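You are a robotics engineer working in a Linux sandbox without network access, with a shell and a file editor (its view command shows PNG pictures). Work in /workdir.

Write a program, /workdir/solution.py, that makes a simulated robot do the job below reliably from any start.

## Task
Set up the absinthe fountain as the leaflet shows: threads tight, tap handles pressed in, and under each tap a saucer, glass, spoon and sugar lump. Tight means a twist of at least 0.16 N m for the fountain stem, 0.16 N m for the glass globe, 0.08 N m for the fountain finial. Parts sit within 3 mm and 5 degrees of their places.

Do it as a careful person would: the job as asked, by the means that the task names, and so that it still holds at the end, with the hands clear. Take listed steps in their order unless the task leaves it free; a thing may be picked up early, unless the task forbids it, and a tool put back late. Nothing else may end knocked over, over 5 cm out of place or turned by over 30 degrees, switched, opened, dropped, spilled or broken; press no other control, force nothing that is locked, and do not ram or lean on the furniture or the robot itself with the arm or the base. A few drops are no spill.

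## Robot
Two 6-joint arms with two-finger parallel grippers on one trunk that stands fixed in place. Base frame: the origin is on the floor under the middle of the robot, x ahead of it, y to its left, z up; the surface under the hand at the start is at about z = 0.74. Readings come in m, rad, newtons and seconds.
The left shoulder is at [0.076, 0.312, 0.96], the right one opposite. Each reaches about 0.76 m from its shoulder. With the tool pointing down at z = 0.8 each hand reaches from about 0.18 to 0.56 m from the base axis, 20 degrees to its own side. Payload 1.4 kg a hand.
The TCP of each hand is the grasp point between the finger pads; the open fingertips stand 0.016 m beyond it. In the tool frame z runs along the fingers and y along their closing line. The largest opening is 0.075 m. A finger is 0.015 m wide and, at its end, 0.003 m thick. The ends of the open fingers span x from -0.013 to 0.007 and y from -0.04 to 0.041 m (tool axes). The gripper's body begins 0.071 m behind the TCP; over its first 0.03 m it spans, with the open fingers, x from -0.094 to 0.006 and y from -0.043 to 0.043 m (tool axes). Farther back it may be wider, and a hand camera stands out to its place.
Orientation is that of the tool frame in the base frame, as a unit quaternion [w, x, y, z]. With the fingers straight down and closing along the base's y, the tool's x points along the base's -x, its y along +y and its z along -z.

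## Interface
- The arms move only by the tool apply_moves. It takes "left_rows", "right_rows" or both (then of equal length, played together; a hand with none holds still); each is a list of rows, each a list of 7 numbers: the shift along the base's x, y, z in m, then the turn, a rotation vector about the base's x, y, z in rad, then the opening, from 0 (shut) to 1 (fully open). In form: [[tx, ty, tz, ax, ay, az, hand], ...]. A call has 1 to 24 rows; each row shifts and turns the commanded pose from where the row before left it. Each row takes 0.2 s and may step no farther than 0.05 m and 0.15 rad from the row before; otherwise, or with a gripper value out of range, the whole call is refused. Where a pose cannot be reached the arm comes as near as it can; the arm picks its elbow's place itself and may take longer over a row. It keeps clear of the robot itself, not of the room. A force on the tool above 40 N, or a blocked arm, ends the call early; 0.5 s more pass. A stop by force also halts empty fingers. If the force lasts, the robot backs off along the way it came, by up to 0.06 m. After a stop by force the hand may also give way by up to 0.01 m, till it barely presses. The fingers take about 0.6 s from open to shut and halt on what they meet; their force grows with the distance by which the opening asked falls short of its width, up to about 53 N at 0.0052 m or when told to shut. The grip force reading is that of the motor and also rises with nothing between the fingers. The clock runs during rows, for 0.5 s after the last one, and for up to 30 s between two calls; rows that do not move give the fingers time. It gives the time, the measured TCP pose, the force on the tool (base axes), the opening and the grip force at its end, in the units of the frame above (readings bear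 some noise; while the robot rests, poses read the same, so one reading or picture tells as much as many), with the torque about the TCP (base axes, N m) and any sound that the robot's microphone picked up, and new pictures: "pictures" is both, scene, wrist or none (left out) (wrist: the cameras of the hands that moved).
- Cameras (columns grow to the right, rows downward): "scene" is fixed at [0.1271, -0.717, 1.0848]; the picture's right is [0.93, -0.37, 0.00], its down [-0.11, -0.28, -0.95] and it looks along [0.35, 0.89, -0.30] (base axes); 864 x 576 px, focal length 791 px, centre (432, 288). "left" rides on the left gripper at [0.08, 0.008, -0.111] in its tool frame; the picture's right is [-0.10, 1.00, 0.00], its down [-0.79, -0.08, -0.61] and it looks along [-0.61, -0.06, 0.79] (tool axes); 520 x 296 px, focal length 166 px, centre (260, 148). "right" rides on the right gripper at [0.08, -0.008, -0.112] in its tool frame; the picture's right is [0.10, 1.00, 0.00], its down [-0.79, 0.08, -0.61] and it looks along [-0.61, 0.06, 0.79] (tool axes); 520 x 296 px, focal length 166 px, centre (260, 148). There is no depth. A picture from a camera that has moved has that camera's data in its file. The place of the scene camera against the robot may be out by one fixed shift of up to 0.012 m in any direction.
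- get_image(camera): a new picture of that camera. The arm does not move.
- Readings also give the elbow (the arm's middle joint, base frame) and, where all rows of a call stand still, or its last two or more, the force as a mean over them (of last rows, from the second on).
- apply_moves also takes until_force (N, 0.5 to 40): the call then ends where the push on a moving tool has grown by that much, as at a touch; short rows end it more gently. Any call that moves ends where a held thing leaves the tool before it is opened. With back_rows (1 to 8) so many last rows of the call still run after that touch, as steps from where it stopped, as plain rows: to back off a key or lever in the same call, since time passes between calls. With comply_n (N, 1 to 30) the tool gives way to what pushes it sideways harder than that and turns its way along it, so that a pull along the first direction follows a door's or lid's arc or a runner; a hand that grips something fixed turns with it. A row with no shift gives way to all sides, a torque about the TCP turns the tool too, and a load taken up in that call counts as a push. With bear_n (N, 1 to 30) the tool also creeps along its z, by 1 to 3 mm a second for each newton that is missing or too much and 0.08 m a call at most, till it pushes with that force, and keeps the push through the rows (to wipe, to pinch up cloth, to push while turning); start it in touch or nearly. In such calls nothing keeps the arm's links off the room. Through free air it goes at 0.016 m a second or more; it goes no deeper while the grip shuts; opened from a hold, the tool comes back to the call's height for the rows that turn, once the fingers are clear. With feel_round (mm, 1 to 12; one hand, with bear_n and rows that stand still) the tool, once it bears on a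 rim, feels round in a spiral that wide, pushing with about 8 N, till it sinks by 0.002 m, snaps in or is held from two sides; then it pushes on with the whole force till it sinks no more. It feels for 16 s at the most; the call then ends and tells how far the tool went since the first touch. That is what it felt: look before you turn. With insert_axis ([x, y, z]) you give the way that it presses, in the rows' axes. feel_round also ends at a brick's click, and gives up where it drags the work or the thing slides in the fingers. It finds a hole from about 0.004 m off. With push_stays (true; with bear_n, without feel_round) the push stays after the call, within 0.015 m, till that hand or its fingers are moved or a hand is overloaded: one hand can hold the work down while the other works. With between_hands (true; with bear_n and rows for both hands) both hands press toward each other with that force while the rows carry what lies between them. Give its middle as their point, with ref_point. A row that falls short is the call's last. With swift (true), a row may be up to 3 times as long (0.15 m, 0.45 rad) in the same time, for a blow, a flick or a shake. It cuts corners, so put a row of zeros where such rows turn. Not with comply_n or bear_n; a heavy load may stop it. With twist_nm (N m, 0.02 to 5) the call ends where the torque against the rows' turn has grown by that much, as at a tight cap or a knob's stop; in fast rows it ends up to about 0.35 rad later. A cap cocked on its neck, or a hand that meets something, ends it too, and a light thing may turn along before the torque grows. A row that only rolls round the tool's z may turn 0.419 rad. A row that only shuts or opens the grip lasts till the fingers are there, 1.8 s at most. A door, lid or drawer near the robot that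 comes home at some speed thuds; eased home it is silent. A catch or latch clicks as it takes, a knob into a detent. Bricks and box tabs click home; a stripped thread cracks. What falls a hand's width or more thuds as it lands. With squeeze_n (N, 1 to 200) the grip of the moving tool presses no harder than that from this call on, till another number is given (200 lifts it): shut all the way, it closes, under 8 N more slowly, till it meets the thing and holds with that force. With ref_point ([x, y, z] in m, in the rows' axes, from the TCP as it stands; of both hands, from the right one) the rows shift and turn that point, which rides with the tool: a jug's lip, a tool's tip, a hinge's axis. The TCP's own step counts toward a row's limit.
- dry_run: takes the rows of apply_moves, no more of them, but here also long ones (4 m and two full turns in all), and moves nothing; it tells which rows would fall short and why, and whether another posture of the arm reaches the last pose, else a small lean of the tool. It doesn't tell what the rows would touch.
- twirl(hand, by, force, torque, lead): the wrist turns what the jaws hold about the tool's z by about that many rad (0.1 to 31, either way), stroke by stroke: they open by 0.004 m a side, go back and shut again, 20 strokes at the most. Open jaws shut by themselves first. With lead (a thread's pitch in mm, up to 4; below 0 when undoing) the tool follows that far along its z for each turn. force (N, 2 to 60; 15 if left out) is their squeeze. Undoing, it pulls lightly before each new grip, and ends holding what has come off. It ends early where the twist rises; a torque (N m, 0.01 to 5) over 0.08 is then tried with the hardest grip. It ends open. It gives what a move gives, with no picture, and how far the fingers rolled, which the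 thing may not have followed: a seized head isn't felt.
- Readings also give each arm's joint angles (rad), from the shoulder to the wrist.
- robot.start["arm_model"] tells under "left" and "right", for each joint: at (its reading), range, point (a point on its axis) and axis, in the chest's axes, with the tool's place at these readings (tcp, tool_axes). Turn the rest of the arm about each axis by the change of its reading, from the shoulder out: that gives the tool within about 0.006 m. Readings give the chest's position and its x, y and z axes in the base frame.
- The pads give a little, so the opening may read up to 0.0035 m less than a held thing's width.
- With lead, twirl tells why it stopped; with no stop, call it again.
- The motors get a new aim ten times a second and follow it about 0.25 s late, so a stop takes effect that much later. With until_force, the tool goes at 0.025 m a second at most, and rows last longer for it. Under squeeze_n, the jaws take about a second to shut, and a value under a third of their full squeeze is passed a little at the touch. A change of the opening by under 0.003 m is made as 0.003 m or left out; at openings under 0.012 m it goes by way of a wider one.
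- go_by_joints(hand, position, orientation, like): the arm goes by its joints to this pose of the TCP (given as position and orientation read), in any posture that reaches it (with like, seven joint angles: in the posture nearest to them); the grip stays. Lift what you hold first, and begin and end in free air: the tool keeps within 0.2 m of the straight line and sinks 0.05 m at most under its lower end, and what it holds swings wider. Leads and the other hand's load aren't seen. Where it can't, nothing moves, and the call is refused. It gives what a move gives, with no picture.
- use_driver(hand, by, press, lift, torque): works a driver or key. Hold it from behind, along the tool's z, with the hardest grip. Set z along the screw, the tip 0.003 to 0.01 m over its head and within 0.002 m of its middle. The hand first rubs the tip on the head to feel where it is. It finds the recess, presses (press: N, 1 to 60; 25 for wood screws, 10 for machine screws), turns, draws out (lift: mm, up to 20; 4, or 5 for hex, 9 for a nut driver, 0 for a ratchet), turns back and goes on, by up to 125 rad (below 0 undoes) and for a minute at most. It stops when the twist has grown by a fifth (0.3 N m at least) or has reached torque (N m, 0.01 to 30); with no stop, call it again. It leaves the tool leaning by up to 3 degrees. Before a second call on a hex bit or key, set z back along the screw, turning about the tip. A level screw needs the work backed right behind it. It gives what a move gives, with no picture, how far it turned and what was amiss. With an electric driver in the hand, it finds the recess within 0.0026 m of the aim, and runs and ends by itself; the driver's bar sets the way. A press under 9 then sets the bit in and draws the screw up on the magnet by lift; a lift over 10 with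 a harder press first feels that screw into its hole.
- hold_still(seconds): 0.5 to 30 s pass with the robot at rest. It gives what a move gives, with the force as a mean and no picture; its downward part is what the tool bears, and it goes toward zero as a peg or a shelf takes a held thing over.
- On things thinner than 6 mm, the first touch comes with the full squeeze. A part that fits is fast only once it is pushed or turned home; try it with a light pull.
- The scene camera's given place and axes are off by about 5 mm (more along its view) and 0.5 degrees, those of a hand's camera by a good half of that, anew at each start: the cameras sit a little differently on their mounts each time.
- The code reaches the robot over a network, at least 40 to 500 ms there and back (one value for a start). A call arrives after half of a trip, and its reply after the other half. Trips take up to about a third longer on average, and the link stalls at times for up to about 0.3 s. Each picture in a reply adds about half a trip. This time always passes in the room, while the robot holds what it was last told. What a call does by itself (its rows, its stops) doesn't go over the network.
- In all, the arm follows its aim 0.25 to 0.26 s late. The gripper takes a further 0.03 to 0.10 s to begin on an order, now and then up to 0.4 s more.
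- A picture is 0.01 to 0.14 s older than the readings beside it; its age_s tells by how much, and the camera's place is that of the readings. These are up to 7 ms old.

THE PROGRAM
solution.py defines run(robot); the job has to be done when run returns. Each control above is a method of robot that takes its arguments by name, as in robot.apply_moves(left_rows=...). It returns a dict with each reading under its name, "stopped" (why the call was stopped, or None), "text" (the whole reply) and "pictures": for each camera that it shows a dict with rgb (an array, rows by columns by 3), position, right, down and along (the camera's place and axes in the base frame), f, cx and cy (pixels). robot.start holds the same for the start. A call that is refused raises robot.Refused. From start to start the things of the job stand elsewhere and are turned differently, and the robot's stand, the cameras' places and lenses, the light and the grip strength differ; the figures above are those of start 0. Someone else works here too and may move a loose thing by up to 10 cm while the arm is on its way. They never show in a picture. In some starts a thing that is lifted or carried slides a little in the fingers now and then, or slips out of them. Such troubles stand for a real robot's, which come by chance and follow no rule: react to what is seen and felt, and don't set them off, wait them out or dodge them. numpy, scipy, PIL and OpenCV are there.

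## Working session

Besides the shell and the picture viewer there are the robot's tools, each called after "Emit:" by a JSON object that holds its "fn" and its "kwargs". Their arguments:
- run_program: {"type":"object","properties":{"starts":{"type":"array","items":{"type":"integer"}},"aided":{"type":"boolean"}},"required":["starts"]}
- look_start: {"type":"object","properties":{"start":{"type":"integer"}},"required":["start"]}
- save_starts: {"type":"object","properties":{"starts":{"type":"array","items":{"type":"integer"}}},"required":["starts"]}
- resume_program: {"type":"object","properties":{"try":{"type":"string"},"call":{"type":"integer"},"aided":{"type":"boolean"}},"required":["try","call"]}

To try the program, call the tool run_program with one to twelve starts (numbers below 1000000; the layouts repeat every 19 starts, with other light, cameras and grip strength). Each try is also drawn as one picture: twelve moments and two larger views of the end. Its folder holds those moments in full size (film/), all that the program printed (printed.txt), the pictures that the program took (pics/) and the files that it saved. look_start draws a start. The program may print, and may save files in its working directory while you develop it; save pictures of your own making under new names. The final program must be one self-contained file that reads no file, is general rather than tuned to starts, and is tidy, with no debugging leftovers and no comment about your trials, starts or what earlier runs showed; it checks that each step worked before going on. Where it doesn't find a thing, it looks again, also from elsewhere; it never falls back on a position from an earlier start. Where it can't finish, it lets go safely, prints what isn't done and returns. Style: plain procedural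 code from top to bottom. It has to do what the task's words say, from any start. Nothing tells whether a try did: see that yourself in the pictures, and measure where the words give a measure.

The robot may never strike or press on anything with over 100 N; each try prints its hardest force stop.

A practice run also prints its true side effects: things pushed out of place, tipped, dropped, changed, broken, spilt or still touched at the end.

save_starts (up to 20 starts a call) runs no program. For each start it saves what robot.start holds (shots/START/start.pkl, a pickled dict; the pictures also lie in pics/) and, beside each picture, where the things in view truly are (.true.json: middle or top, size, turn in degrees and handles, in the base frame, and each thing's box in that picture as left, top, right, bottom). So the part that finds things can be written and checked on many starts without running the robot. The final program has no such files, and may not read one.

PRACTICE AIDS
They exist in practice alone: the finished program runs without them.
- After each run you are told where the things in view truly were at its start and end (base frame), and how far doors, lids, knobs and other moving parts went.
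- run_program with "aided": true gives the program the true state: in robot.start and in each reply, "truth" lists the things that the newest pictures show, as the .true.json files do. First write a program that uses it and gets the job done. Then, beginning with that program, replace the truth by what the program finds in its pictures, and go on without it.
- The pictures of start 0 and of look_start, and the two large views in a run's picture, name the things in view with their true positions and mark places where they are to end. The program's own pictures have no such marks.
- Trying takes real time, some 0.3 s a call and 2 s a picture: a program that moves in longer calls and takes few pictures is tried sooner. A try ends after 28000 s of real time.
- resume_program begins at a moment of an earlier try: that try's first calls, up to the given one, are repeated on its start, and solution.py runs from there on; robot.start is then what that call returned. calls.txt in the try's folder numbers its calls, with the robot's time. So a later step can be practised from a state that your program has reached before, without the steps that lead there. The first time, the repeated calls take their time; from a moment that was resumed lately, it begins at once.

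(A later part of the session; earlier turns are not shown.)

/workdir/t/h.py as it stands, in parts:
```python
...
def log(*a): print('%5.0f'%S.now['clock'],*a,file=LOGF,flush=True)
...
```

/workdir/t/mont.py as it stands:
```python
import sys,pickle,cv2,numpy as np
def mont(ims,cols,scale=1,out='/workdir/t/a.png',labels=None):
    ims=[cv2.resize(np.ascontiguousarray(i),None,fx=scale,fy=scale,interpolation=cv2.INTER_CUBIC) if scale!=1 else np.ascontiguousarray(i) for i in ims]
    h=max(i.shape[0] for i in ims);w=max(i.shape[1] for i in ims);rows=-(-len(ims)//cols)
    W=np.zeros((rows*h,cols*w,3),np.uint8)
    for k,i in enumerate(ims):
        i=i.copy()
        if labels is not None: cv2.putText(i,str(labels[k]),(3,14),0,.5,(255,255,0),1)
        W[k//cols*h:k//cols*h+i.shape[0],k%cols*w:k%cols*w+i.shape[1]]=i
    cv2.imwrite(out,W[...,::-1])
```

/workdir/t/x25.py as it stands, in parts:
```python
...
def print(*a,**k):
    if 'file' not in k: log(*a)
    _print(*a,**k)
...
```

```bash
cd /workdir; cat src/plan.py src/find.py
```

```text
FINGER_LAYERS = [(14.5, -9, 3), (10.5, -12, 4), (6, -16, 5), (0.5, -21, 6.5), (-6, -27, 8.5), (-14, -35, 11),
                 (-24, -44, 14), (-36, -58, 18), (-50, -90, 24), (-62, -94, 24)]
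FINGER_BALLS = np.array([(x, thick / 2, z, thick / 2) for z, back, thick in FINGER_LAYERS
                         for x in np.linspace(6 - thick / 2, back + thick / 2, 5 if z > -45 else 7)]) / 1000
PALM_BALLS = np.array([(x, y, -82, 17) for x in (-9, -32, -56, -79) for y in (-32, -11, 11, 32)]
                      + [(-44, 0, z, 35) for z in (-110, -135, -160)] + [(-82, 0, -105, 19)]
                      + [(x, 0, -120, 10) for x in (-4, 10, 24, 38, 52, 66)]) / 1000
ARM_BALLS = [(1, [(0, 0, z, 0.045) for z in (0.08, 0.14, 0.2)] + [(0, 0, UPPER, 0.058)]),
             (2, [(x, 0, FORE_Z, 0.043) for x in (0.05, 0.1, 0.15, 0.2)] + [(FORE_X, 0, FORE_Z, 0.047)]),
             (3, [(0.035, 0, 0.02, 0.044), (WRIST, 0, 0.058, 0.047), (WRIST, 0, 0.005, 0.046)])]
ARM_COUNT = sum(len(balls) for _, balls in ARM_BALLS)
HAND_RADII = np.r_[FINGER_BALLS[:, 3], FINGER_BALLS[:, 3], PALM_BALLS[:, 3], 0.023]
RADII = np.r_[[ball[3] for _, balls in ARM_BALLS for ball in balls], HAND_RADII]
JOINT_REACH = np.array([0.55, 0.6, 0.45, 0.28, 0.2, 0.13])


def hand_balls(hand, opening):
    """The middles of balls that fill the gripper and its camera, in the tool frame."""
    finger = FINGER_BALLS[:, :3] + np.multiply.outer(opening, EY / 2)[..., None, :]
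    body = np.r_[PALM_BALLS[:, :3], [(0.088, 0.008 * SIDE[hand], -0.121)]]
    return np.concatenate([finger, finger * (1, -1, 1), np.broadcast_to(body, finger.shape[:-2] + body.shape)], -2)


def arm_balls(hand, q, opening):
    frames = links(hand, q)
    return np.concatenate([carry(frames[k], np.array(b)[:, :3]) for k, b in ARM_BALLS] + [carry(frames[5], hand_balls(hand, opening))], -2)


def other(hand):
    return HANDS[hand == "left"]


def world_pose(thing):
    return thing.pose if thing.hand is None else tool(thing.hand) @ thing.in_hand


def room_for(points, radii, skip=(), cap=0.03):
    """Least distance from each row of balls to the things in the room."""
    flat, sizes = points.reshape(-1, 3), np.broadcast_to(radii, points.shape[:-1]).ravel()
    least = np.full(len(flat), cap)
    low, high = flat.T - sizes - cap, flat.T + sizes + cap
    lowest, highest = low.min(1), high.max(1)
    for name, thing in S.things.items():
        if name in skip or thing.absent:
            continue
        place = world_pose(thing) if S.held.get(thing.hand) is thing else thing.pose
        corners = carry(place, thing.shape.corners)
        a, b = corners.min(0), corners.max(0)
        if (a < highest).all() and (b > lowest).all():
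            near = np.nonzero((low[2] < b[2]) & (high[1] > a[1]) & (low[1] < b[1]) & (high[0] > a[0]) & (low[0] < b[0]) & (high[2] > a[2]))[0]
            local = (flat[near] - place[:3, 3]) @ place[:3, :3]
            least[near] = np.minimum(least[near], pieces_distance(thing.shape.pieces, local) - sizes[near])
    return least.reshape(points.shape[:-1]).min(-1)


def room_between(points, radii, others):
    """Least distance from each row of balls to the balls of the other arm."""
    flat = points.reshape(-1, 3)
    least = np.full(len(flat), np.inf)
    near = np.nonzero(((flat > others.min(0) - 0.15) & (flat < others.max(0) + 0.15)).all(1))[0]
    for some in np.array_split(near, len(near) // 8000 + 1):
        square = (flat[some] ** 2).sum(1) + (others ** 2).sum(1)[:, None] - 2 * others @ flat[some].T
        least[some] = (np.sqrt(np.maximum(square, 0)) - RADII[:, None]).min(0)
    return (least.reshape(points.shape[:-1]) - radii).min(-1)


def clearance(hand, q, opening=None, skip=(), load="skin", partner=True):
    """Room left round an arm and what it holds, for each row of true joint angles."""
    q, held = np.atleast_2d(q), S.held[hand]
    points = arm_balls(hand, q, max(S.gap[hand], gap(hand)) if opening is None else opening)
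    skip = tuple(skip) + ((held.name,) if held else ())
    x, y, z = np.moveaxis(points[:, ARM_COUNT:], -1, 0)
    body = np.minimum(np.hypot(x - 0.06, y - 0.3 * SIDE[hand]) - 0.05, x - np.where(z < 0.87, 0.14, 0.09))
    result = np.minimum(room_for(points, RADII, skip), (body - HAND_RADII).min(1))
    cargo = carry(fk(hand, q) @ held.in_hand, getattr(held.shape, load)) if held and load else None
    if cargo is not None:
        result = np.minimum(result, np.minimum(room_for(cargo, 0.0, skip), cargo[..., 0].min(1) - 0.14))
    if partner:
        others = arm_balls(other(hand), joints(other(hand)), gap(other(hand)))
        result = np.minimum(result, room_between(points, RADII, others))
        if cargo is not None:
            result = np.minimum(result, room_between(cargo[:, ::2], 0.002, others))
    return result


def within_limits(q):
    return np.minimum(q - Q_LOW, Q_HIGH - q).min(-1) - 0.03


def laden_room(hand, q, form, places):
    """The room that is left when a load makes the arm sag: an arm too far off its command counts as blocked."""
    told = told_joints(hand, q, weight_torque(hand, q, form, places))
    return np.minimum(within_limits(told), 12 * (MAX_LAG - norm(fk(hand, told)[..., :3, 3] - fk(hand, q)[..., :3, 3], axis=-1)))


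def solve(hand, T):
    """True joint angles for true tool poses, with the room that the limits leave (below 0: out of reach)."""
    q, inside = ik(hand, T)
    stretch = np.where(inside < np.minimum(q - Q_LOW, Q_HIGH - q).min(-1), inside, 1.0)
    room = np.minimum(within_limits(q - S.offset[hand]), np.minimum(stretch, q[..., 2] - 0.36))
    held = S.held[hand]
    return q, np.minimum(room, laden_room(hand, q, held.shape, T @ held.in_hand)) if held else room


def between(a, b, step=0.012):
    return np.linspace(a, b, int(np.abs(b - a) @ JOINT_REACH / step) + 2)


def detours(hand, nodes, start, goal, count=40):
    """Joint angles to try on a way round: some near the nodes of a search, some with the arm drawn in or up."""
    T = fk(hand, nodes[np.int32(len(nodes) * np.sqrt(rng.uniform(size=count)))])
    reach, sway, lift, back = rng.choice([0.0, 0.4, 1.0, 2.0], (4, count, 1))
    shifts = (0.012 + 0.025 * reach) * rng.normal(size=(count, 3)) + 0.035 * lift * EZ - 0.035 * back * T[:, :3, 2]
    near = pose(rot(0.13 * sway * rng.normal(size=(count, 3))) @ T[:, :3, :3], T[:, :3, 3] + shifts)
    q = start + np.clip(rng.uniform(-0.3, 1.3, (count, 1)), 0, 1) * (goal - start)
    q[:, 1:5] += rng.uniform(0.6, 1.1, (count, 1)) * (rng.uniform((-0.6, 0.7, 0.2, 1.1), (-0.1, 1.9, 1.4, 2.0), (count, 4)) - q[:, 1:5])
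    q, room = solve(hand, np.concatenate([near, fk(hand, q + 0.15 * sway * rng.normal(size=q.shape))]))
    return rng.permutation(q[room > 0])


def route(hand, goal, margin, skip, care):
    """A path of joint angles from where the arm is to the goal that keeps clear of everything known, or None.

    Two trees of clear moves are grown from its ends till they meet. Near an end that is tight, and with less care, less than the margin will do.
    """
    ends = np.array([joints(hand), goal])
    tips, tight = fk(hand, ends)[:, :3, 3], np.minimum(clearance(hand, ends, skip=skip, load="sparse") - 0.002, margin * care)

    def clear(q):
        away = norm(fk(hand, q)[:, None, :3, 3] - tips, axis=-1) + 0.05 * np.abs(q[:, None] - ends).max(-1)
        return clearance(hand, q, skip=skip, load="sparse") >= np.minimum((tight + 0.13 * care * away).min(1), margin * (1 + care) / 2)

    def farthest(pairs, step):
        lines = [between(a, b, step) for a, b in pairs]
        fine = np.split(clear(np.concatenate(lines)), np.cumsum([len(line) for line in lines])[:-1])
        return [line[max(np.argmin(np.r_[good, False]) - 1, 0)] for line, good in zip(lines, fine)]

    def free(a, b):
        return all((farthest([(a, b)], step)[0] == b).all() for step in (0.08, 0.012))

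    def grow(tree, targets):
        nearest = [min(tree, key=lambda path: np.abs(path[-1] - q) @ JOINT_REACH) for q in targets]
        paths = [path + [q] for path, q in zip(nearest, farthest([(path[-1], q) for path, q in zip(nearest, targets)], 0.013 + margin * care / 2))]
        tree += [path for path in paths if np.abs(path[-1] - path[-2]) @ JOINT_REACH > 0.02]
        return paths

    if free(*ends):
        return ends[1:]
    trees = [[[end]] for end in ends]
    for turn in range(int(12 / care)):
        targets = detours(hand, np.array([path[-1] for path in trees[turn % 2]]), *ends)[:24]
        targets = targets[clear(targets)][:6] if len(targets) else targets
        grown = grow(trees[turn % 2], targets) if len(targets) else []
        met = [a + b[-2::-1] for a, b in zip(grown, grown and grow(trees[1 - turn % 2], [a[-1] for a in grown])) if (a[-1] == b[-1]).all()]
        for path in sorted(met, key=lambda path: (np.abs(np.diff(path, axis=0)) @ JOINT_REACH).sum()):
            path = path[::-1] if turn % 2 else path
            for k in range(len(path) - 2, 0, -1):
                if free(path[k - 1], path[k + 1]):
                    del path[k]
            if clearance(hand, np.concatenate([between(a, b, 0.006) for a, b in zip(path, path[1:])]), skip=skip).min() > min(tight.min() - 0.002, 0.003):
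                return np.array(path[1:])
    return None


def plan_route(hand, goal, margin, skip=()):
    paths = (route(hand, goal, margin, skip, care) for care in (1, 0.5, 0.25, 0.15))
    return next((path for path in paths if path is not None), None)


def go(hand, path, speed=1.0):
    find_aim(hand)
    S.sag[hand] = np.zeros(6)
    stopped = follow(hand, path, speed)
    if stopped and norm(tool(hand)[:3, 3] - fk(hand, path[-1])[:3, 3]) > 0.02:
        raise Trouble(f"the {hand} arm was held up: {stopped}")


def travel(hand, goal, speed=1.0, margin=0.02, skip=()):
    """Moves by a clear route to true joint angles."""
    find_aim(hand)
    path = plan_route(hand, goal, margin, skip)
    if path is None:
        raise Trouble(f"no clear way for the {hand} arm")
    go(hand, path, speed)


def shifted(T, shifts):
    return pose(T[:3, :3], T[:3, 3] + shifts)


def way_out(hand, T, opening, loaded=False, skip=()):
    """The best short straight way by which the tool gets clear from a tight place, or what it holds gets to where it can rise.

    It gives the shifts along that way and a cost, or None.
    """
    back = -T[:3, 2]
    ways = [unit(back + k * up()) * length for k in (0, 0.5, 1.5, 50) for length in (0.03, 0.055)]
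    ways += [unit(back + k * T[:3, 0]) * 0.04 for k in (-0.7, 0.7)]
    if loaded:
        ways = ways[2:8] + [length * (axis_turn(2, a) @ unit((1, 0, rise))) for a in np.arange(18) * np.pi / 9
                            for rise, length in ((0.08, 0.07), (0.15, 0.13), (0.4, 0.1), (1, 0.06))]
    shifts = np.array(ways)[:, None] * np.array([0.06, 0.15, 0.3, 0.45, 0.6, 0.8, 1])[:, None] + loaded * 0.002 * up()
    first = clearance(hand, solve(hand, T)[0], opening, skip, partner=False)[0]
    q, reach = solve(hand, shifted(T, shifts))
    for some in np.split(np.arange(len(ways)), [6] if loaded else []):
        some = some[reach[some].min(1) > 0]
        some = some[clearance(hand, q[some, -1], opening, skip, partner=False) > 0.006] if len(some) else some
        if len(some) and loaded:
            cargo = carry(shifted(T, shifts[some, -1:] + np.outer((0.02, 0.04, 0.07), up())) @ S.held[hand].in_hand, S.held[hand].shape.skin[::2])
            some = some[room_for(cargo, 0.0, (*skip, S.held[hand].name)).min(1) > 0.004]
        if len(some):
            room = clearance(hand, q[some].reshape(-1, 6), opening, skip, partner=False).reshape(len(some), -1)
            cost = 60 * (0.02 - np.minimum(room[:, -1], 0.02)) + 100 * (0.008 - np.minimum(room, 0.008)).mean(1) + 3 * norm(shifts[some, -1], axis=1)
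            cost[room.min(1) < min(first - 0.001, 0.002)] = np.inf
            if cost.min() < (1.0 if loaded and some[0] < 6 else np.inf):
                return Bag(shifts=shifts[some[cost.argmin()]], cost=cost.min())
    return None


def add_thing(name, form, place):
    S.things[name] = Bag(name=name, kind=name.rstrip(" 12"), shape=form, pose=place, hand=None, in_hand=None, grip=None, since=0.0,
                         parent=None, seat=None, lost=False, absent=False, done=False, snapped=False, misses=0, home=None, off=np.zeros(3))
    return S.things[name]


def hand_mask(view):
    """Where the hand hides the room in its own camera's picture."""
    mask = np.zeros(view.rgb.shape[:2], np.uint8)
    pixels, depth = project(view, carry(view.tool, hand_balls(view.hand, view.gap)[:-7]))
    for (u, v), d, r in zip(pixels, depth, HAND_RADII):
        cv2.circle(mask, (int(u), int(v)), int((r + 0.002) / d * view.f * 1.1), 1, -1)
    return mask
PAINTED = {GOLD: GOLD, WOOD: WOOD, RED: RED, BLUE: BLUE, BLACK: BLACK, WHITE: WHITE, STEEL: WHITE}


def on_table(x, y, yaw, rest):
    return S.table @ pose(axis_turn(2, yaw), np.stack(np.broadcast_arrays(x, y, 0), -1)) @ rest


def up():
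    return S.table[:3, 2]


def horizontal(vector):
    return vector - (vector @ up()) * up()


def middle(thing):
    return carry(world_pose(thing), thing.shape.centre)


def grid_over(low, high, step):
    return [np.arange(a, b + step / 2, step) for a, b in zip(low, high)]


def level_warp(view, image, xs, ys, height):
    """What a picture shows at the cells of a level grid over the table, and how far ahead these lie."""
    M = (inv(view.pose) @ S.table)[:3] @ np.array([[xs[1] - xs[0], 0, xs[0]], [0, ys[1] - ys[0], ys[0]], [0, 0, height], [0, 0, 1]])
    H = np.array([[view.f, 0, view.centre[0]], [0, view.f, view.centre[1]], [0, 0, 1]]) @ M
    depth = np.float32(M[2, 0] * np.arange(len(xs)) + M[2, 2]) + np.float32(M[2, 1] * np.arange(len(ys)))[:, None]
    return cv2.warpPerspective(image, H, (len(xs), len(ys)), flags=cv2.INTER_LINEAR | cv2.WARP_INVERSE_MAP), depth


def cover(mask, view, piece, place):
    pixels, depth = project(view, carry(place @ piece.place, piece.skin[::len(piece.skin) // 500 + 1, :3]))
    if (depth > 0.02).sum() > 3:
        outline = cv2.convexHull(np.int32(pixels[depth > 0.02].round()))
        cv2.polylines(cv2.fillConvexPoly(mask, outline, 1), [outline], True, 1, 3)
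    return mask


def open_view(view, paint=None, skip=()):
    """The pixels that show neither an arm nor a known thing of that paint."""
    mask = view.mask.copy()
    pixels, depth = project(view, view.arm[:, :3])
    for (u, v), d, r in zip(pixels[depth > 0.05], depth[depth > 0.05], view.arm[depth > 0.05, 3]):
        cv2.circle(mask, (int(u), int(v)), int(r / d * view.f), 1, -1)
    for thing in S.things.values():
        for piece in thing.shape.pieces:
            if thing.name not in skip and not thing.lost and paint is not None and PAINTED.get(piece.material) == paint:
                cover(mask, view, piece, place_in(view, thing))
    return np.float32(mask == 0)


def paint_layers(views, paint, xs, ys, heights, skip):
    """For each height, how well the pictures agree that the cells of a grid have that paint."""
    sums = np.zeros((len(heights), len(ys), len(xs), 2), np.float32)
    leaflet = S.things.get("leaflet")
    board = inv(leaflet.pose @ leaflet.shape.pieces[0].place) @ S.table if leaflet else np.eye(4)
    behind = [board[0, 0] * xs + board[0, 1] * ys[:, None] + board[0, 2] * height + board[0, 3] > 0 for height in heights]
    for view in views:
        free = open_view(view, paint, skip)
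        screen = cover(np.zeros_like(free), view, leaflet.shape.pieces[0], leaflet.pose) if leaflet else 0 * free
        image = np.dstack([np.float32(likeness(view, np.float32(view.rgb), paint)) * free, free, screen])
        for total, height, far in zip(sums, heights, behind):
            seen, depth = level_warp(view, image, xs, ys, height)
            total += seen[..., :2] * ((depth > 0.04) * (1 - far * seen[..., 2]) / (depth * depth + 0.02))[..., None]
    return sums[..., 0] / (sums[..., 1] + 4)


def yaws_of(form, rest, step):
    upright = rest[2, 2] > 0.999
    if upright and form.folds == 0:
        return np.zeros(1)
    span = 2 * np.pi / (form.folds if upright else 1)
    return np.linspace(0, span, int(np.clip(span * form.size / step, 6, 72)), endpoint=False)


def best_cells(scores, yaws, xs, ys, rest, apart, count):
    """The places at the highest peaks of scores that are given for each yaw and cell."""
    top = scores.max(0)
    rows, columns = np.nonzero(top == ndimage.maximum_filter(top, 2 * int(apart / (xs[1] - xs[0])) + 1))
    found = []
    for k in np.argsort(-top[rows, columns])[:count]:
        i, j = rows[k], columns[k]
        found.append((float(top[i, j]), on_table(xs[j], ys[i], yaws[scores[:, i, j].argmax()], rest)))
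    return found


def paint_scan(form, rest, views, low, high, skip=()):
    """Likely places of a shape on the table, going by its colours."""
    cell = np.clip(form.size / 22, 0.003, 0.007)
    xs, ys = grid_over(low - form.size / 2, high + form.size / 2, cell)
    side = np.arange(-int(form.size / cell) - 4, int(form.size / cell) + 5) * cell
    flat = np.stack(np.meshgrid(side, side), -1).reshape(-1, 2)
    yaws = yaws_of(form, rest, 2.2 * cell)
    scores = np.zeros((len(yaws), len(ys), len(xs)), np.float32)
    heights = carry(rest, form.skin)[:, 2]
    shown = form.normals @ rest[2, :3] > -0.3
    paints = {PAINTED[m] for m in set(form.paints) if m in PAINTED and (form.paints == m).mean() > 0.03}
    for paint in paints:
        pieces = [p for p in form.pieces if PAINTED.get(p.material) == paint]
        own = shown & np.isin(form.paints, [p.material for p in pieces])
        levels = np.unique(np.round(np.percentile(heights[own], (15, 40, 65, 90)) / 0.003)) * 0.003
        away = np.array([pieces_distance(pieces, carry(inv(rest), np.c_[flat, np.full(len(flat), z)])) for z in levels])
        inside, around = away < 0.53 * cell, (away > 1.3 * cell) & (away < 3.7 * cell)
        masks = np.float32(inside / inside.sum() - 0.8 * around / around.sum()).reshape(len(levels), len(side), -1)
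        for layer, mask in zip(paint_layers(views, paint, xs, ys, levels, skip), masks):
            for score, yaw in zip(scores, yaws):
                turn = cv2.getRotationMatrix2D((len(side) // 2,) * 2, -np.degrees(yaw), 1)
                score += cv2.filter2D(layer, -1, cv2.warpAffine(mask, turn, mask.shape)) / len(paints)
    scores[:, :, (xs < low[0]) | (xs > high[0])] = -1
    scores[:, (ys < low[1]) | (ys > high[1])] = -1
    return best_cells(scores, yaws, xs, ys, rest, min(form.size / 2, 0.02), 5)


def edge_field(view):
    """For eight directions, how much more of an edge each pixel is near than its surroundings are; last, if it is in view."""
    if id(view) not in S.fields:
        image = cv2.GaussianBlur(np.float32(view.rgb), (0, 0), 0.6)
        gx, gy = cv2.Sobel(image, -1, 1, 0) / 8, cv2.Sobel(image, -1, 0, 1) / 8
        xx, yy, xy, light = (cv2.transform(x, THIRDS[None]) for x in (gx * gx, gy * gy, gx * gy, image))
        free, fields = open_view(view), []
        strength = free * (xx + yy) / (xx + yy + (0.5 * view.grain + 0.03 * (light + 20)) ** 2)
        for angle in np.float32(np.arange(8) * np.pi / 4):
            along = np.square(np.square(0.5 + ((xx - yy) * np.cos(angle) + 2 * xy * np.sin(angle)) / (2 * (xx + yy) + 1e-6)))
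            near = cv2.GaussianBlur(cv2.dilate(strength * along, np.ones((3, 3))), (0, 0), 1.05)
            fields.append(near - 0.8 * cv2.blur(near, (19, 19)))
        S.fields[id(view)] = view, np.int8(100 * free * np.array(fields + [free]))
    return S.fields[id(view)][1]


def edge_scores(view, form, place, shifts, most=40):
    """How well a picture shows a shape's edges when it is shifted from a place, and how much of them it could show."""
    edges = edges_in(view, form, place, most=most)
    if len(edges.points) <= 8:
        return np.zeros((2,) + shifts.shape[:-1])
    pixels = project(view, edges.points + shifts[..., None, :])[0]
    u, v = np.moveaxis(np.clip(np.rint(pixels), 0, 2 * view.centre).astype(int), -1, 0)
    turn = np.rint(np.arctan2(edges.across[:, 1], edges.across[:, 0]) * 8 / np.pi).astype(int) % 8
    return np.array([edge_field(view)[turn, v, u].sum(-1), edge_field(view)[8, v, u].sum(-1)])


def edge_scan(form, rest, views, low, high, skip=()):
    """Likely places of a shape on the table, going by its edges."""
    step = np.clip(form.size / 10, 0.002, 0.004)
    xs, ys = grid_over(low, high, step)
    yaws = yaws_of(form, rest, 2.5 * step)
    scores, weights = np.zeros((2, len(yaws), len(ys), len(xs)), np.float32)
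    tiles = [(rows, columns) for rows in np.array_split(np.arange(len(ys)), int(np.ptp(ys) / 0.075) + 1)
             for columns in np.array_split(np.arange(len(xs)), int(np.ptp(xs) / 0.075) + 1)]
    centres = [carry(on_table(xs[c].mean(), ys[r].mean(), 0, rest), form.centre) for r, c in tiles]
    chosen = [best_views(views, centre, 7) for centre in centres]
    for view in views:
        own = [tile for tile, some in zip(tiles, chosen) if any(v is view for v in some)]
        for (rows, columns), k in product(own, range(len(yaws))):
            x, y = xs[columns], ys[rows]
            shifts = np.stack(np.meshgrid(x - x.mean(), y - y.mean()), -1) @ S.table[:3, :2].T
            score, weight = edge_scores(view, form, on_table(x.mean(), y.mean(), yaws[k], rest), shifts)
            scores[k][np.ix_(rows, columns)] += score
            weights[k][np.ix_(rows, columns)] += weight
    return best_cells(scores / (weights + 4000), yaws, xs, ys, rest, min(form.size / 2, 0.02), 5)


def best_views(views, point, count):
    """Near pictures that show a point from different sides."""
    shown = [v for v in views if in_picture(v, *project(v, point), 12) and not behind_hand(v, point)[0]]
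    ways = np.array([v.pose[:3, 3] - point for v in shown]).reshape(-1, 3)
    cost, chosen = np.log(norm(ways, axis=1)), []
    if "leaflet" in S.things and shown:
        cost += 2 * blocked(opaque(SHAPES["leaflet"], S.things["leaflet"].pose, -0.005), point + ways, point)
    for _ in range(min(count, len(shown))):
        k = cost.argmin()
        chosen.append(shown[k])
        cost += 0.4 * np.exp((unit(ways) @ unit(ways[k]) - 1) / 0.05)
        cost[k] = np.inf
    return chosen


def paint_agreement(form, place, views, skip=(), hand=None):
    """The share of a shape's visible skin that has the right colour in the pictures."""
    shares, weights = [0.5], [1e-3]
    for view in views:
        seen = place if hand is None else view.tools[hand] @ place
        points, eye = carry(seen, form.skin), view.pose[:3, 3]
        facing = (unit(eye - points) * (form.normals @ seen[:3, :3].T)).sum(1)
        kept = np.nonzero((facing > 0.4) & in_picture(view, *project(view, points)) & np.isin(form.paints, (GOLD, WOOD, RED, WHITE)))[0]
        kept = kept[::len(kept) // 120 + 1]
        screens = opaque(form, seen) + screens_before(view, carry(seen, form.centre), form.size, skip)
        kept = kept[~blocked(screens, points[kept], eye) & ~behind_arm(view, points[kept])]
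        for material in set(form.paints[kept]):
            own = kept[form.paints[kept] == material]
            shares.append(likeness(view, lookup(view.rgb, project(view, points[own])[0][None])[0].astype(np.float32), material).mean())
            weights.append(len(own))
    return np.average(shares, weights=weights)


def intrusion(form, place, skip):
    """How deep a shape at a place would lie in the known things."""
    points = carry(place, form.skin[::3])
    if any(t.shape is form and t.name not in skip and not t.lost and norm(middle(t) - carry(place, form.centre)) < 0.7 * form.size for t in S.things.values()):
        return form.size
    return max(-room_for(points, 0.0, skip), 0)


def confirm(form, start, views, skip=(), shift=0.008):
    """Fits a shape that rests on the table to the pictures, and scores how well it explains them."""
    views = best_views(views, carry(start, form.centre), 8)
    ranges = [r for r in (0.008, 0.006, 0.004, 0.003, 0.002) if r <= shift] + [0.001, 0.0005]
    result = fit([guess(form, start, doubt(start, shift, 0.0015, 0.01 if start[:3, 2] @ up() > 0.99 else 0.03, 0.3, up()), skip)], views, ranges)
    result.paint = paint_agreement(form, result.place, views, skip)
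    result.score = result.support * (1 if GLASS in form.paints else 0.5 + result.paint) * ramp(intrusion(form, result.place, skip), 0.012, 0.005)
    return result


def find_table(views):
    """Finds the table's outline in a picture from above that is put together from the views."""
    xs, ys = grid_over((0.05, -0.7), (0.98, 1.15), 0.004)
    layers = []
    for view in views:
        seen, depth = level_warp(view, np.dstack([np.log(view.rgb * view.balance + 10), open_view(view)]), xs, ys, 0)
        layers.append(np.where((seen[..., 3:] > 0.99) & (np.abs(depth[..., None] - 0.3) < 0.25), seen[..., :3], 9).astype(np.float16))
    layers = np.sort(layers, 0)
    top = np.float32(np.take_along_axis(layers, (layers < 9).sum(0, keepdims=True) // 2, 0)[0])
    change = top - np.median(top[(np.abs(ys + 0.1) < 0.2)][:, np.abs(xs - 0.5) < 0.2], (0, 1))
    like = np.float32(np.exp(-change.var(2) / 0.04 ** 2 - change.mean(2) ** 2 / 0.5 ** 2))
    beyond = (np.abs(np.stack(np.meshgrid(*grid_over(-TABLE_HALF - 0.12, TABLE_HALF + 0.12, 0.004)), -1)) - TABLE_HALF).max(-1)
    mask = np.float32(-np.sign(beyond) * (np.abs(beyond) < 0.018))
    yaws = rad(np.arange(-10, 10.1, 0.5))
    turns = [cv2.getRotationMatrix2D((mask.shape[1] / 2, mask.shape[0] / 2), -np.degrees(yaw), 1) for yaw in yaws]
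    scores = np.array([cv2.filter2D(like, -1, cv2.warpAffine(mask, turn, mask.shape[::-1]), borderType=cv2.BORDER_CONSTANT) for turn in turns])
    start = best_cells(scores, yaws, xs, ys, np.eye(4), 0.05, 1)[0][1]
    S.table = fit([guess(TABLE, start, doubt(start, 0.01, 0.01, 0.02, 0.02))], views, (0.01, 0.008, 0.006, 0.004, 0.003, 0.002, 0.001, 0.001)).place


def search(kind, views, low, high, skip=(), thorough=False):
    """The best fit of a kind of thing within a part of the table, or None."""
    form = SHAPES[kind]
    scan = edge_scan if thorough or kind in ("glass", "guard", "sugar", "globe") else paint_scan
    sought, rests = BALL if kind == "globe" else form, form.rests[:None if thorough else form.usual]
    proposals = sorted((p for rest in (BALL.rests if sought is BALL else rests) for p in scan(sought, rest, views, low, high, skip)), key=lambda p: -p[0])
    starts = [start for value, start in proposals if value > 0.5 * proposals[0][0] and intrusion(sought, start, skip) < 0.02][:4 + 3 * thorough]
    results = sorted((confirm(sought, start, views, skip) for start in starts), key=lambda r: -r.score)
    if results and any(rest[2, 2] < 0.9 for rest in rests):
        spots = [carry(inv(S.table) @ r.place, sought.centre)[:2] for r in results[:1 + (sought is BALL)]]
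        results = [] if sought is BALL else results
        for spot, rest in product(spots, rests):
            near = edge_scan(form, rest, views, spot - form.size / 4, spot + form.size / 4, skip)
            results += [confirm(form, start, views, skip, 0.004) for value, start in near[:2] if value > 0.7 * near[0][0]]
    return max(results, key=lambda r: r.score, default=None)


def level_table(views):
    """Sets the table's plane by the heights at which the things on it are seen."""
    rows = []
    for thing in [t for t in S.things.values() if t.kind in ("plinth", "saucer", "lid", "dish", "holder", "rack", "washer stand", "bar stand", "guard")]:
        result = fit([guess(thing.shape, thing.pose, doubt(thing.pose, 0.004, 0.005, 0.01, 0.03, up()), [thing.name])],
                     best_views(views, middle(thing), 12), (0.003, 0.002, 0.001, 0.0005))
        thing.pose = result.place
        x, y, z = carry(inv(S.table), result.place[:3, 3])
        rows.append(np.array([1, x, y, z]) / np.sqrt(result.spread[5, 5] + 0.0005 ** 2))
    rows = np.r_[rows, np.diag([100, 200, 200, 0])]
    lift, along_x, along_y = np.linalg.lstsq(rows[:, :3], rows[:, 3])[0]
    S.table = S.table @ pose(rot([along_y, -along_x, 0]), (0, 0, lift))
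```

```bash
cd /workdir; python3 - <<'E'
import glob,re
for f in sorted(glob.glob('runs/03[5-9]_*/log.txt')+glob.glob('runs/040_*/log.txt')):
    L=open(f).read().split('\n');cur=''
    for i,l in enumerate(L):
        if '=====' in l: cur=l.split()[2]+' '+l.split()[3]
        if re.match(r'\s*\d+\s+at ',l) and ' dab ' in L[i+1]:
            print(f[5:-8],cur);
            for x in L[i-1:i+5]: print('    ',x[:170])
E
cat src/parts.py
```

```text
039_start26 handle 2
      1596   dab [ 0.3  0.6 -0. ] [ 0.2  1.  -0. ] h 6.9 mouth 9.7 F[0.7 0.5 1.1] M[0.01, 0.01, 0.0] gap 23.0 grip 26
      1597   at 0.0 [0.6 1.2 6. ] F[0.  0.7 1.2] M[0.01, -0.02, 0.0] gap 23.0 grip 26
      1599   dab [0. 0. 0.] [-0.  0.  0.] h 1.3 mouth 6.0 F[0.4 0.2 0.1] M[0.03, 0.0, -0.01] gap 23.0 grip 26
      1599    #1133 apply_moves heard: snap
      1605   press 15.6 [ 0.3  0.3 -1.3] F[0.9 3.1 0.7] M[-0.07, -0.03, -0.05] gap 23.0 grip 26
      1610   [161] inspect handle 2 d[1.4 0.3 0. ] r[0.8 0.9 -1.7] sup [43 22] [ 53 115]
040_start23 bar right
       774   at 12.0 [ 1.4  3.2 12.3] F[ 2.7  4.5 -1.4] M[-0.04, 0.02, -0.03] gap 35.3 grip 33
       775   at 0.0 [2.  4.2 3.6] F[-0.3  0.6  1. ] M[0.04, 0.02, 0.0] gap 35.3 grip 33
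       778   dab [0. 0. 0.] [ 1.1  2.8 -0. ] h 3.8 mouth 3.6 F[1.  1.5 2. ] M[0.01, 0.01, 0.01] gap 35.3 grip 32
       789   dab [-0.   0.1  0. ] [ 0.9  0.7 -0. ] h 8.7 mouth 3.6 F[ 3.3  5.5 -3.2] M[0.04, 0.0, -0.01] gap 35.1 grip 32
       793   settle blocked [-1.1 -0.4 -6.2] [ -9.3 -11.8 -14.2] F[ 3.6  4.  -4.2] M[0.04, -0.03, 0.04] gap 35.1 grip 31
       796   dab [-0.8  0.3  0. ] [-0.2  1.2  0. ] h 18.1 mouth 3.6 F[ 4.4  5.9 -1.6] M[0.05, -0.05, -0.02] gap 35.1 grip 32
040_start23 bar right
       882   dab [0. 0. 0.] [ 0.8  2.  -0. ] h 26.9 mouth 30.0 F[ 0.4  1.9 -1. ] M[-0.03, 0.03, -0.03] gap 35.1 grip 31
       884   at 12.0 [ 0.3  2.3 18.1] F[-0.4 -0.1 -0.3] M[-0.02, 0.04, 0.0] gap 35.1 grip 31
       885   dab [0. 0. 0.] [-0.3  1.2  0. ] h 14.4 mouth 18.1 F[ 0.3  0.6 -1.3] M[-0.03, 0.02, 0.0] gap 35.1 grip 31
       886   at 0.0 [-0.1  2.5  4.5] F[ 1.   1.4 -1.5] M[-0.05, 0.03, 0.01] gap 35.1 grip 31
       889   dab [0. 0. 0.] [-0.1  0.7  0. ] h 0.8 mouth 4.5 F[ 1.   0.9 -0.8] M[-0.05, 0.0, 0.02] gap 35.1 grip 31
       890   handed [-0.   0.6  1.1] F[0.8 1.1 1.4] M[0.04, 0.01, -0.02] gap 35.1 grip 31
040_start23 bar right
       885   dab [0. 0. 0.] [-0.3  1.2  0. ] h 14.4 mouth 18.1 F[ 0.3  0.6 -1.3] M[-0.03, 0.02, 0.0] gap 35.1 grip 31
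       886   at 0.0 [-0.1  2.5  4.5] F[ 1.   1.4 -1.5] M[-0.05, 0.03, 0.01] gap 35.1 grip 31
       889   dab [0. 0. 0.] [-0.1  0.7  0. ] h 0.8 mouth 4.5 F[ 1.   0.9 -0.8] M[-0.05, 0.0, 0.02] gap 35.1 grip 31
       890   handed [-0.   0.6  1.1] F[0.8 1.1 1.4] M[0.04, 0.01, -0.02] gap 35.1 grip 31
       896   [56] inspect bar d[2.2 0.4 0.5] r[1.7 -0.1 -0.4] sup [12 27] [177 176]
       896   [58] inspect stem d[-0.3 -0. -0.9] r[0. -0. -0.] sup [50 69] [111  95]
040_start25 handle 1
      1235   dab [-0.5  1.3  0. ] [0.  1.2 0. ] h 4.7 mouth 9.7 F[-0.4 -0.1  0.1] M[0.03, 0.01, -0.01] gap 23.2 grip 26
      1237   at 0.0 [-0.5  0.6  3.8] F[ 1.3 -0.3 -0.5] M[0.0, -0.01, -0.02] gap 23.2 grip 26
      1239   dab [0. 0. 0.] [ 0.2 -0.6 -0. ] h 0.3 mouth 3.8 F[ 0.7 -1.6 -1.2] M[0.01, 0.0, 0.01] gap 23.2 grip 26
      1239    #769 apply_moves heard: snap
      1244   press 16.1 [ 0.1 -1.6 -2.4] F[-2.4 -4.8 -1.1] M[-0.03, -0.01, 0.07] gap 23.2 grip 25
      1249   [90] inspect handle 1 d[-0.7 -0.4 -0.5] r[-1.2 0.  0.2] sup [38 27] [64 92]
040_start27 handle 1
      1636   dab [0. 0. 0.] [ 0.1 -0.3 -0. ] h 5.5 mouth 9.7 F[ 0.9 -0.7 -0.5] M[-0.01, 0.02, -0.02] gap 23.0 grip 29
      1638   at 0.0 [-1.5  0.4  4.2] F[-0.8 -6.   1.3] M[-0.08, 0.0, 0.02] gap 23.0 grip 30
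      1640   dab [0. 0. 0.] [ 0.5 -0.4 -0. ] h -0.8 mouth 4.2 F[ 0.1 -0.6  0.4] M[0.04, -0.02, 0.01] gap 23.0 grip 30
      1640    #877 apply_moves heard: snap
      1646   press 16.1 [ 1.2  0.4 -2.9] F[-2.7 -5.8 -0.5] M[-0.04, -0.03, 0.24] gap 23.0 grip 29
      1652   [129] inspect handle 1 d[0.7 0.8 -0.1] r[-0.9 0.9 -0.6] sup [46 32] [55 74]
GOLD, STEEL, GLASS, WHITE, WOOD, RED, BLUE, BLACK, GREY = range(9)
ALONG_X = (0, 90, 0)
FINGER_CORNERS = [(x, y, z) for z, back, thick in ((16, -9, 3), (-40, -60, 19), (-52, -94, 24), (-68, -94, 24))
                  for x in (6, back) for y in (0, thick)]
FINGERS = {side: shape(hull(np.multiply(FINGER_CORNERS, (1, side, 1)), GREY)) for side in (1, -1)}
HAND_BODY = shape(block((-94, -45, -100), (4, 45, -66), GREY), rod(32, -170, -100, GREY, at(-44)))


def hand_parts(opening):
    return [(form, at(y=500 * side * opening)) for side, form in FINGERS.items()] + [(HAND_BODY, np.eye(4))]


def tap(side):
    turn = at(turn=(0, 0, 90 - 90 * side))
    return [rod(4.9, 15, 79, GOLD, turn @ at(z=9.2, turn=ALONG_X)),
            lathe([(0, 0), (7.4, 0), (9.3, 3), (9.3, 22.4), (5.8, 22.4), (4.8, 21.4), (4.8, 8), (0, 8)], GOLD, turn @ at(86)),
            rod(3, 93, 111, GOLD, turn @ at(z=9.5, turn=ALONG_X)),
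            rod(3, -1, 11, GOLD, turn @ at(111, 0, 9.2, (0, 135, 0))),
            rod(3, -11.8, 3, GOLD, turn @ at(118))]


def edgeless(piece):
    piece.links = piece.links[:0]
    return piece


def part(*pieces, folds=0, mass=0.0, balance=None, rests=((0, 0, 0),), falls=()):
    """A kind of thing, upright as it is assembled.

    Folds counts its like turns about the upright (0: round), and balance is the height of its centre of weight in mm.
    Rests are the ways it lies on the table, each a tilt and a spin in degrees and the height of its support in mm.
    Falls are the tilts at which it may lie only after it has been dropped.
    """
    form = shape(*pieces, folds=folds, mass=mass, rests=[], usual=len(rests))
    form.weight_at = form.skin.mean(0) if balance is None else balance / 1000 * EZ
    for tilt, spin, height in [*rests, *[(tilt, 90, 0) for tilt in falls]]:
        turned = at(turn=(0, tilt, 0)) @ at(turn=(0, 0, spin))
        low = carry(turned, form.links[:, 0])[:, 2].min()
        form.rests.append(pose(p=np.r_[-carry(turned, form.centre)[:2], height / 1000 - low]) @ turned)
    return form


SHAPES = {
    "leaflet": part(block((0, -210, 0), (2, 210, 304), WHITE, at(z=1, turn=(0, 30, 0))),
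                    edgeless(block((2, -210, 0), (192, 210, 1), GREY)),
                    edgeless(hull([(x, y, z) for x, z in ((4, 0), (124, 208), (192, 0)) for y in (-126, 126)], GREY)), folds=1),
    "plinth": part(block((-175, -62.5, 0), (175, 62.5, 20), WHITE),
                   lathe([(0, 20), (3.7, 20), (3.7, 30.5), (2.9, 31.5), (2.9, 33), (0, 33)], GOLD),
                   *[lathe([(36.2, 15), (37.2, 15), (37.2, 20), (36.2, 20)], STEEL, at(x), solid=False) for x in (-118, 118)],
                   folds=2),
    "stem": part(lathe([(4.4, 0), (22.9, 0), (22.9, 5), (15.7, 10), (10.9, 18), (8.9, 30), (9.2, 50), (13.4, 70), (15.5, 90),
                        (13.3, 110), (9.9, 135), (8.5, 160), (8.3, 190), (14.4, 200), (14.4, 210), (4.2, 210), (4.2, 237), (3, 240),
                        (0, 240), (0, 14), (4.4, 14)], GOLD), mass=0.46, balance=96, rests=((0, 0, 0), (92.4, 0, 0))),
    "bar": part(lathe([(5.2, 0), (15.5, 0), (17.8, 3.5), (17.8, 15), (16.3, 18.4), (5.2, 18.4)], GOLD), *tap(1), *tap(-1),
                folds=2, mass=0.19, rests=((0, 0, 19.7),), falls=(43, 90, 180)),
    "bar stand": part(block((-60, -23.5, 0), (60, 23.5, 15.3), WOOD), rod(15.8, 15.3, 31.5, WOOD), folds=2),
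    "washer": part(lathe([(5.4, 0), (15.9, 0), (15.9, 3), (5.4, 3)], RED), mass=0.003, rests=((0, 0, 16), (0, 0, 0))),
    "washer stand": part(lathe([(0, 0), (21.8, 0), (21.8, 6), (8.7, 6), (8.7, 16), (4, 16), (4, 23), (0, 23)], WOOD)),
    "globe": part(lathe([(5, 0), (25, 0), (25, 4), (21, 7), (29, 16), (0, 16), (0, 12), (5, 12)], GOLD),
                  lathe([(30, 16), (43.5, 30), (53.5, 52), (55.5, 72), (50.5, 98), (40, 116), (31.5, 129), (33, 140), (30, 140),
                         (28, 128), (37.5, 114.5), (47.3, 97), (51.7, 72), (49.3, 53), (39.5, 32), (28, 20)], GLASS, inside_from=8),
                  mass=0.43, balance=52, rests=((0, 0, 0), (66, 0, 0)), falls=(110, 180)),
    "handle": part(lathe([(0, 0), (3.7, 0), (4.5, 1), (4.5, 13.7), (7.9, 13.7), (7.9, 17), (0, 17)], GOLD),
                   block((-10.8, -2.7, 17), (10.8, 2.7, 35), BLACK), folds=2, mass=0.015, rests=((105, 90, 0), (0, 0, 4.3))),
    "holder": part(block((-51.5, -20, 0), (51.5, 20, 18), WOOD), folds=2),
    "guard": part(lathe([(0, 0), (25, 0), (25, 3), (2.9, 4.5), (2.9, 101), (6.7, 101), (6.7, 112.6), (0, 112.6)], STEEL), mass=0.06,
                  falls=(99.5,)),
    "lid": part(lathe([(0, 0), (27.8, 0), (27.8, 7.6), (36.2, 7.6), (36.2, 15.6), (28, 21.5), (14, 26.6), (2.2, 28), (2.2, 36.6),
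                       (0, 36.6)], GOLD), mass=0.14, falls=(150,)),
    "finial": part(lathe([(2.4, 0), (9.1, 0), (9.1, 3.2), (6.6, 7), (10.8, 12.2), (10.8, 22.5), (4.7, 30), (0, 33), (0, 10),
                          (2.4, 10)], GOLD), mass=0.04, rests=((90, 0, 0), (0, 0, 0))),
    "saucer": part(lathe([(0, 0), (34.5, 0), (35.5, 5), (50, 15.6), (48.6, 17.8), (33.5, 7.5), (32.5, 4.3), (0, 4.3)], WHITE),
                   lathe([(50, 15.6), (52.3, 15.6), (52.3, 18.2), (48.6, 18.2)], BLUE), mass=0.12, falls=(180,)),
    "glass": part(lathe([(0, 0), (31, 0), (31, 2.5), (10, 7), (7.5, 12), (7.5, 27), (11, 35), (19.5, 43), (22, 55), (19.7, 65), (28, 81),
                         (34.5, 126), (32.5, 126), (25, 80), (15, 60), (0, 42)], GLASS, inside_from=12), mass=0.21, balance=58,
                  falls=(88.2, 180)),
    "spoon": part(slab([(47.5, 0), (19.7, 21), (-27.4, 21), (-42.7, 4.6), (-42.7, -4.6), (-27.4, -21), (19.7, -21)], 0, 2, STEEL),
                  slab([(-40, 4.6), (-108, 6.6), (-111.3, 3), (-111.3, -3), (-108, -6.6), (-40, -4.6)], 0, 2, STEEL),
                  folds=1, mass=0.025, rests=((0, 0, 12), (0, 0, 0))),
    "rack": part(block((40, -75, 0), (50, 75, 12), WOOD), block((-50, -75, 0), (-40, 75, 12), WOOD),
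                 block((-42, -8, 0), (42, 8, 4), WOOD), folds=2),
    "sugar": part(block((-7.8, -7.8, 0), (7.8, 7.8, 16), WHITE), folds=4, mass=0.004, rests=((0, 0, 4), (0, 0, 0))),
    "dish": part(lathe([(0, 0), (34.4, 0), (39, 7.5), (37, 8.2), (32.6, 4), (0, 4)], STEEL)),
}
SHAPES["crowned lid"] = part(*SHAPES["lid"].pieces, Bag(**{**vars(SHAPES["finial"].pieces[0]), "place": at(z=28)}), mass=0.18,
                             falls=(126,))
BALL = part(lathe([(56 * np.sin(a), 56 - 56 * np.cos(a)) for a in np.linspace(0, np.pi, 13)], GLASS), rests=((0, 0, 0), (0, 0, 13)))
KEEP_OFF = shape(block((-130, -130, -200), (130, 130, 0), GREY))
TABLE_HALF = np.array([0.25, 0.6])
TABLE = shape(block((-250, -600, -30), (250, 600, 0), GREY))
SURROUNDINGS = shape(block((-250, -1300, -300), (250, 600, 0), GREY), block((252, -1500, -300), (600, 1500, 900), GREY),
                     block((-250, -1300, 0), (250, -680, 200), GREY),
                     *[block((x, start, low), (260, end, high), GREY) for start, end in ((-1500, -520), (-40, 1500))
                       for x, low, high in ((198, 94, 126), (222, 126, 900))])
```

```bash
cd /workdir; cat t/dev.py | head -90; ls runs | tail -60 | tr '\n' ' '; du -sh runs; df -h /workdir | tail -1
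```

```text
import os
os.environ['OPENBLAS_NUM_THREADS']='1'
import sys,pickle,time,glob,json
sys.path.insert(0,'/workdir/t')
for _m in open('/workdir/src/ORDER').read().split():
    exec(compile(open(f'/workdir/src/{_m}.py').read(),f'/workdir/src/{_m}.py','exec'))
from mont import mont
np.set_printoptions(precision=3,suppress=True,linewidth=200)
def reset():
    for h in HANDS: S.offset[h]=np.zeros(6);S.flex[h]=USUAL_FLEX.copy();S.mount[h]=nominal_mount(h);S.held[h]=None
def truth(start):
    out={}
    for c in ['scene','left','right']:
        for t in json.load(open(f'/workdir/shots/{start%19}/pics/000_{c}.true.json'))['things']:
            out[(t['name'],tuple(t['centre']))]=t
    return list(out.values())
def load(start,run='006'):
    d=pickle.load(open(f'/workdir/runs/{run if start<12 else "008"}_start{start}/survey.pkl','rb'))
    S.offset,S.flex,S.mount,S.views,S.now,S.aim,S.gap=d['offset'],d['flex'],d['mount'],d['views'],d['now'],d['aim'],d['gap']
    S.held={h:None for h in HANDS};S.sag={h:np.zeros(6) for h in HANDS};S.things={};S.fields={};S.calibration=d['cal'];S.pairs=d['pairs']
    return d
def cloud():
    P=S.pairs;V=S.views
    first=np.cumsum([0]+[len(v.spots) for v in V[:30]]);spots=np.concatenate([v.spots for v in V[:30]]);T=np.array([v.pose for v in V])
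    a=np.einsum('nij,nj->ni',T[P[:,0],:3,:3],spots[first[P[:,0]]+P[:,1]]);b=np.einsum('nij,nj->ni',T[P[:,2],:3,:3],spots[first[P[:,2]]+P[:,3]])
    ca,cb=T[P[:,0],:3,3],T[P[:,2],:3,3];n=np.cross(a,b);nn=(n*n).sum(1)
    ta=(np.cross(cb-ca,b)*n).sum(1)/nn;tb=(np.cross(cb-ca,a)*n).sum(1)/nn
    ok=(nn>0.3**2)&(ta>0.05)&(tb>0.05)&(ta<.6)&(tb<.6)
    return ((ca+a*ta[:,None]+cb+b*tb[:,None])/2)[ok]
def rectify(v,T,xs,ys):
    G=np.stack([*np.meshgrid(xs,ys),np.zeros((len(ys),len(xs)))],-1)
    u,d=project(v,G@T[:3,:3].T+T[:3,3]);u=np.float32(u);u[d<.02]=-99
    return cv2.remap(v.rgb,u[...,0],u[...,1],cv2.INTER_CUBIC),cv2.remap(1-hand_mask(v),u[...,0],u[...,1],cv2.INTER_NEAREST)>0,d
def ortho(views,T,xs,ys):
    A=[]
    for v in views:
        im,ok,d=rectify(v,T,xs,ys);A.append(np.where((ok&(d<.5))[...,None],np.float32(im),np.nan))
    import warnings;warnings.simplefilter('ignore')
    return np.uint8(np.nan_to_num(np.nanmedian(A,0)))
def grid(im,xs,ys,step,every=1):
    im=np.ascontiguousarray(im);ov=im.copy()
    for ax,vals in enumerate((xs,ys)):
        for k in range(int(np.ceil(min(vals)/step)),int(np.floor(max(vals)/step))+1):
            p=int(round((k*step-vals[0])/(vals[1]-vals[0])))
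            cv2.line(ov,*([(p,0),(p,9999)] if ax==0 else [(0,p),(9999,p)]),(0,255,255) if k%every==0 else (0,140,140),1)
            if k%every==0: cv2.putText(im,'%g'%round(k*step*1000),(p+2,10) if ax==0 else (0,p-2),0,.38,(255,255,0),1);cv2.putText(ov,'%g'%round(k*step*1000),(p+2,10) if ax==0 else (0,p-2),0,.38,(255,255,0),1)
    return cv2.addWeighted(im,.7,ov,.3,0)
def close():
    load(0);return pickle.load(open('/workdir/runs/007_start0/close.pkl','rb'))
def facing(v,X,up=EZ):
    z=unit(X-v.pose[:3,3]);x=unit(np.cross(z,up));return pose(np.stack([x,np.cross(z,x),z],1),X)
def upgrade(V):
    for v in V:
        if hasattr(v,'tools'): v.mask=hand_mask(v);continue
        P=v.pose.copy();T=v.tool.copy();q=v.q.copy()
        v.time=1.0;v.gaps={v.hand:v.gap,other(v.hand):.075};v.facing=rest_joints(other(v.hand))-S.offset[other(v.hand)];v.facing_torque=np.zeros(6)
        place_view(v);v.pose,v.tool,v.q=P,T,q;v.tools[v.hand]=T;prepare(v)
    return V
def overlay(v,items,X,r,size=380,aspect=.76,up=EZ,skip=()):
    T=facing(v,X,up);xs=np.linspace(-r,r,size);k=int(size*(1-aspect)/2);ys=xs[k:size-k];im=rectify(v,T,xs,ys)[0];eye=v.pose[:3,3]
    for form,place in items:
        e=edges_in(v,form,place,screens_before(v,carry(place,form.centre),form.size,skip),most=600);d=e.points-eye;P=eye+d*(((X-eye)@T[:3,2])/(d@T[:3,2]))[:,None];L=carry(inv(T),P)
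        for (x,y,_),o in zip(L,e.outline): cv2.circle(im,(int((x-xs[0])/(xs[1]-xs[0])*16),int((y-ys[0])/(xs[1]-xs[0])*16)),12,(0,255,0) if o else (255,0,255),-1,cv2.LINE_AA,4)
    return im
def found(s):
    load(s);upgrade(S.views);S.table,P=pickle.load(open(f'/workdir/t/found{s}.pkl','rb'))
    for n,p in P.items(): add_thing(n,SHAPES[n.rstrip(' 12')],p)
    add_thing('room',SURROUNDINGS,S.table)
def topview(scale=450,extra=()):
    im=np.full((int(.75*scale),int(1.45*scale),3),30,np.uint8);px=lambda P:np.int32(np.c_[(.98-P[:,1])*scale,(.88-P[:,0])*scale])
    cv2.fillConvexPoly(im,cv2.convexHull(px(carry(S.table,TABLE.corners))),(70,75,85))
    for h in HANDS:
        for r in (.5,.6,.7): cv2.circle(im,tuple(px(np.array([[.06,.3*SIDE[h]]]))[0]),int(r*scale),(0,110,0) if h=='left' else (110,0,0),1)
    col={GOLD:(230,180,0),STEEL:(170,190,200),GLASS:(90,200,230),WHITE:(235,235,235),WOOD:(150,100,60),RED:(255,0,0),BLUE:(0,0,255),BLACK:(0,0,0),GREY:(120,120,120)}
    A=[(carry(t.pose,t.shape.skin),t.shape.paints) for t in S.things.values() if t.kind in SHAPES]+[(P,np.full(len(P),RED)) for P in extra]
    P=np.concatenate([a for a,_ in A]);M=np.concatenate([m for _,m in A]);o=np.argsort(P[:,2])
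    for (u,v),m in zip(px(P[o]),M[o]): cv2.circle(im,(int(u),int(v)),0,col[m],-1)
    return im
def state(run,cp):
    d=pickle.load(open(f'/workdir/runs/{run}/cp_{cp}.pkl','rb'));things=d.pop('things');held=d.pop('held');S.__dict__.update(d);S.things={}
    for n,t in things.items(): add_thing(n,SURROUNDINGS if n=='room' else SHAPES[n.rstrip(' 12')],t['pose']).__dict__.update(t)
    S.held={h:S.things.get(n) for h,n in held.items()}
    C=pickle.load(open(f'/workdir/runs/{run}/calls.pkl','rb'));S.now=[c[3] for c in C if c[0]<=S.count and c[1]!='get_image'][-1]
    S.views=pickle.load(open(f'/workdir/runs/{run}/views.pkl','rb'));return S.views
def dpose(A,B):
    return 'd%s r%s'%(((B[:3,3]-A[:3,3])*1000).round(1),np.degrees(rotvec(B[:3,:3]@A[:3,:3].T)).round(2))
def fitload(run,k):
    d=sorted(glob.glob(f'/workdir/runs/{run}*'),key=len)[0];f=pickle.load(open(f'{d}/fits/f{k:03d}.pkl','rb'));S.table=f['table'];S.things={};S.fields={}
    for n,t in f['things'].items(): add_thing(n,SURROUNDINGS if n=='room' else SHAPES[t['kind'].replace('ghost ','')],t['pose']).__dict__.update(t)
    for t in S.things.values(): t.parent=S.things.get(t.parent)
010_start3 010_start5 011_start5 012_start3 013_start3 014_start3 015_start3 016_start0 017_start0 017_start1 017_start5 018_start0 019_start1 020_start1 021_start0 022_start1 023_start9 024_start3 025_start0 025_start3 026_start3 027_start3 028_start3 029_start3 030_start3 031_start3 032_start3 033_start3 034_start3 035_start3 036_start3 036_start5 036_start7 037_start1 037_start11 037_start13 037_start3 037_start5 037_start7 038_start1 038_start13 038_start15 038_start17 038_start18 038_start3 038_start5 038_start7 039_start19 039_start20 039_start22 039_start24 039_start26 039_start32 040_start21 040_start23 040_start25 040_start27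 040_start29 040_start30 040_start31 4.6G	runs
/dev/vda        252G  6.2G   75G   8% /
```

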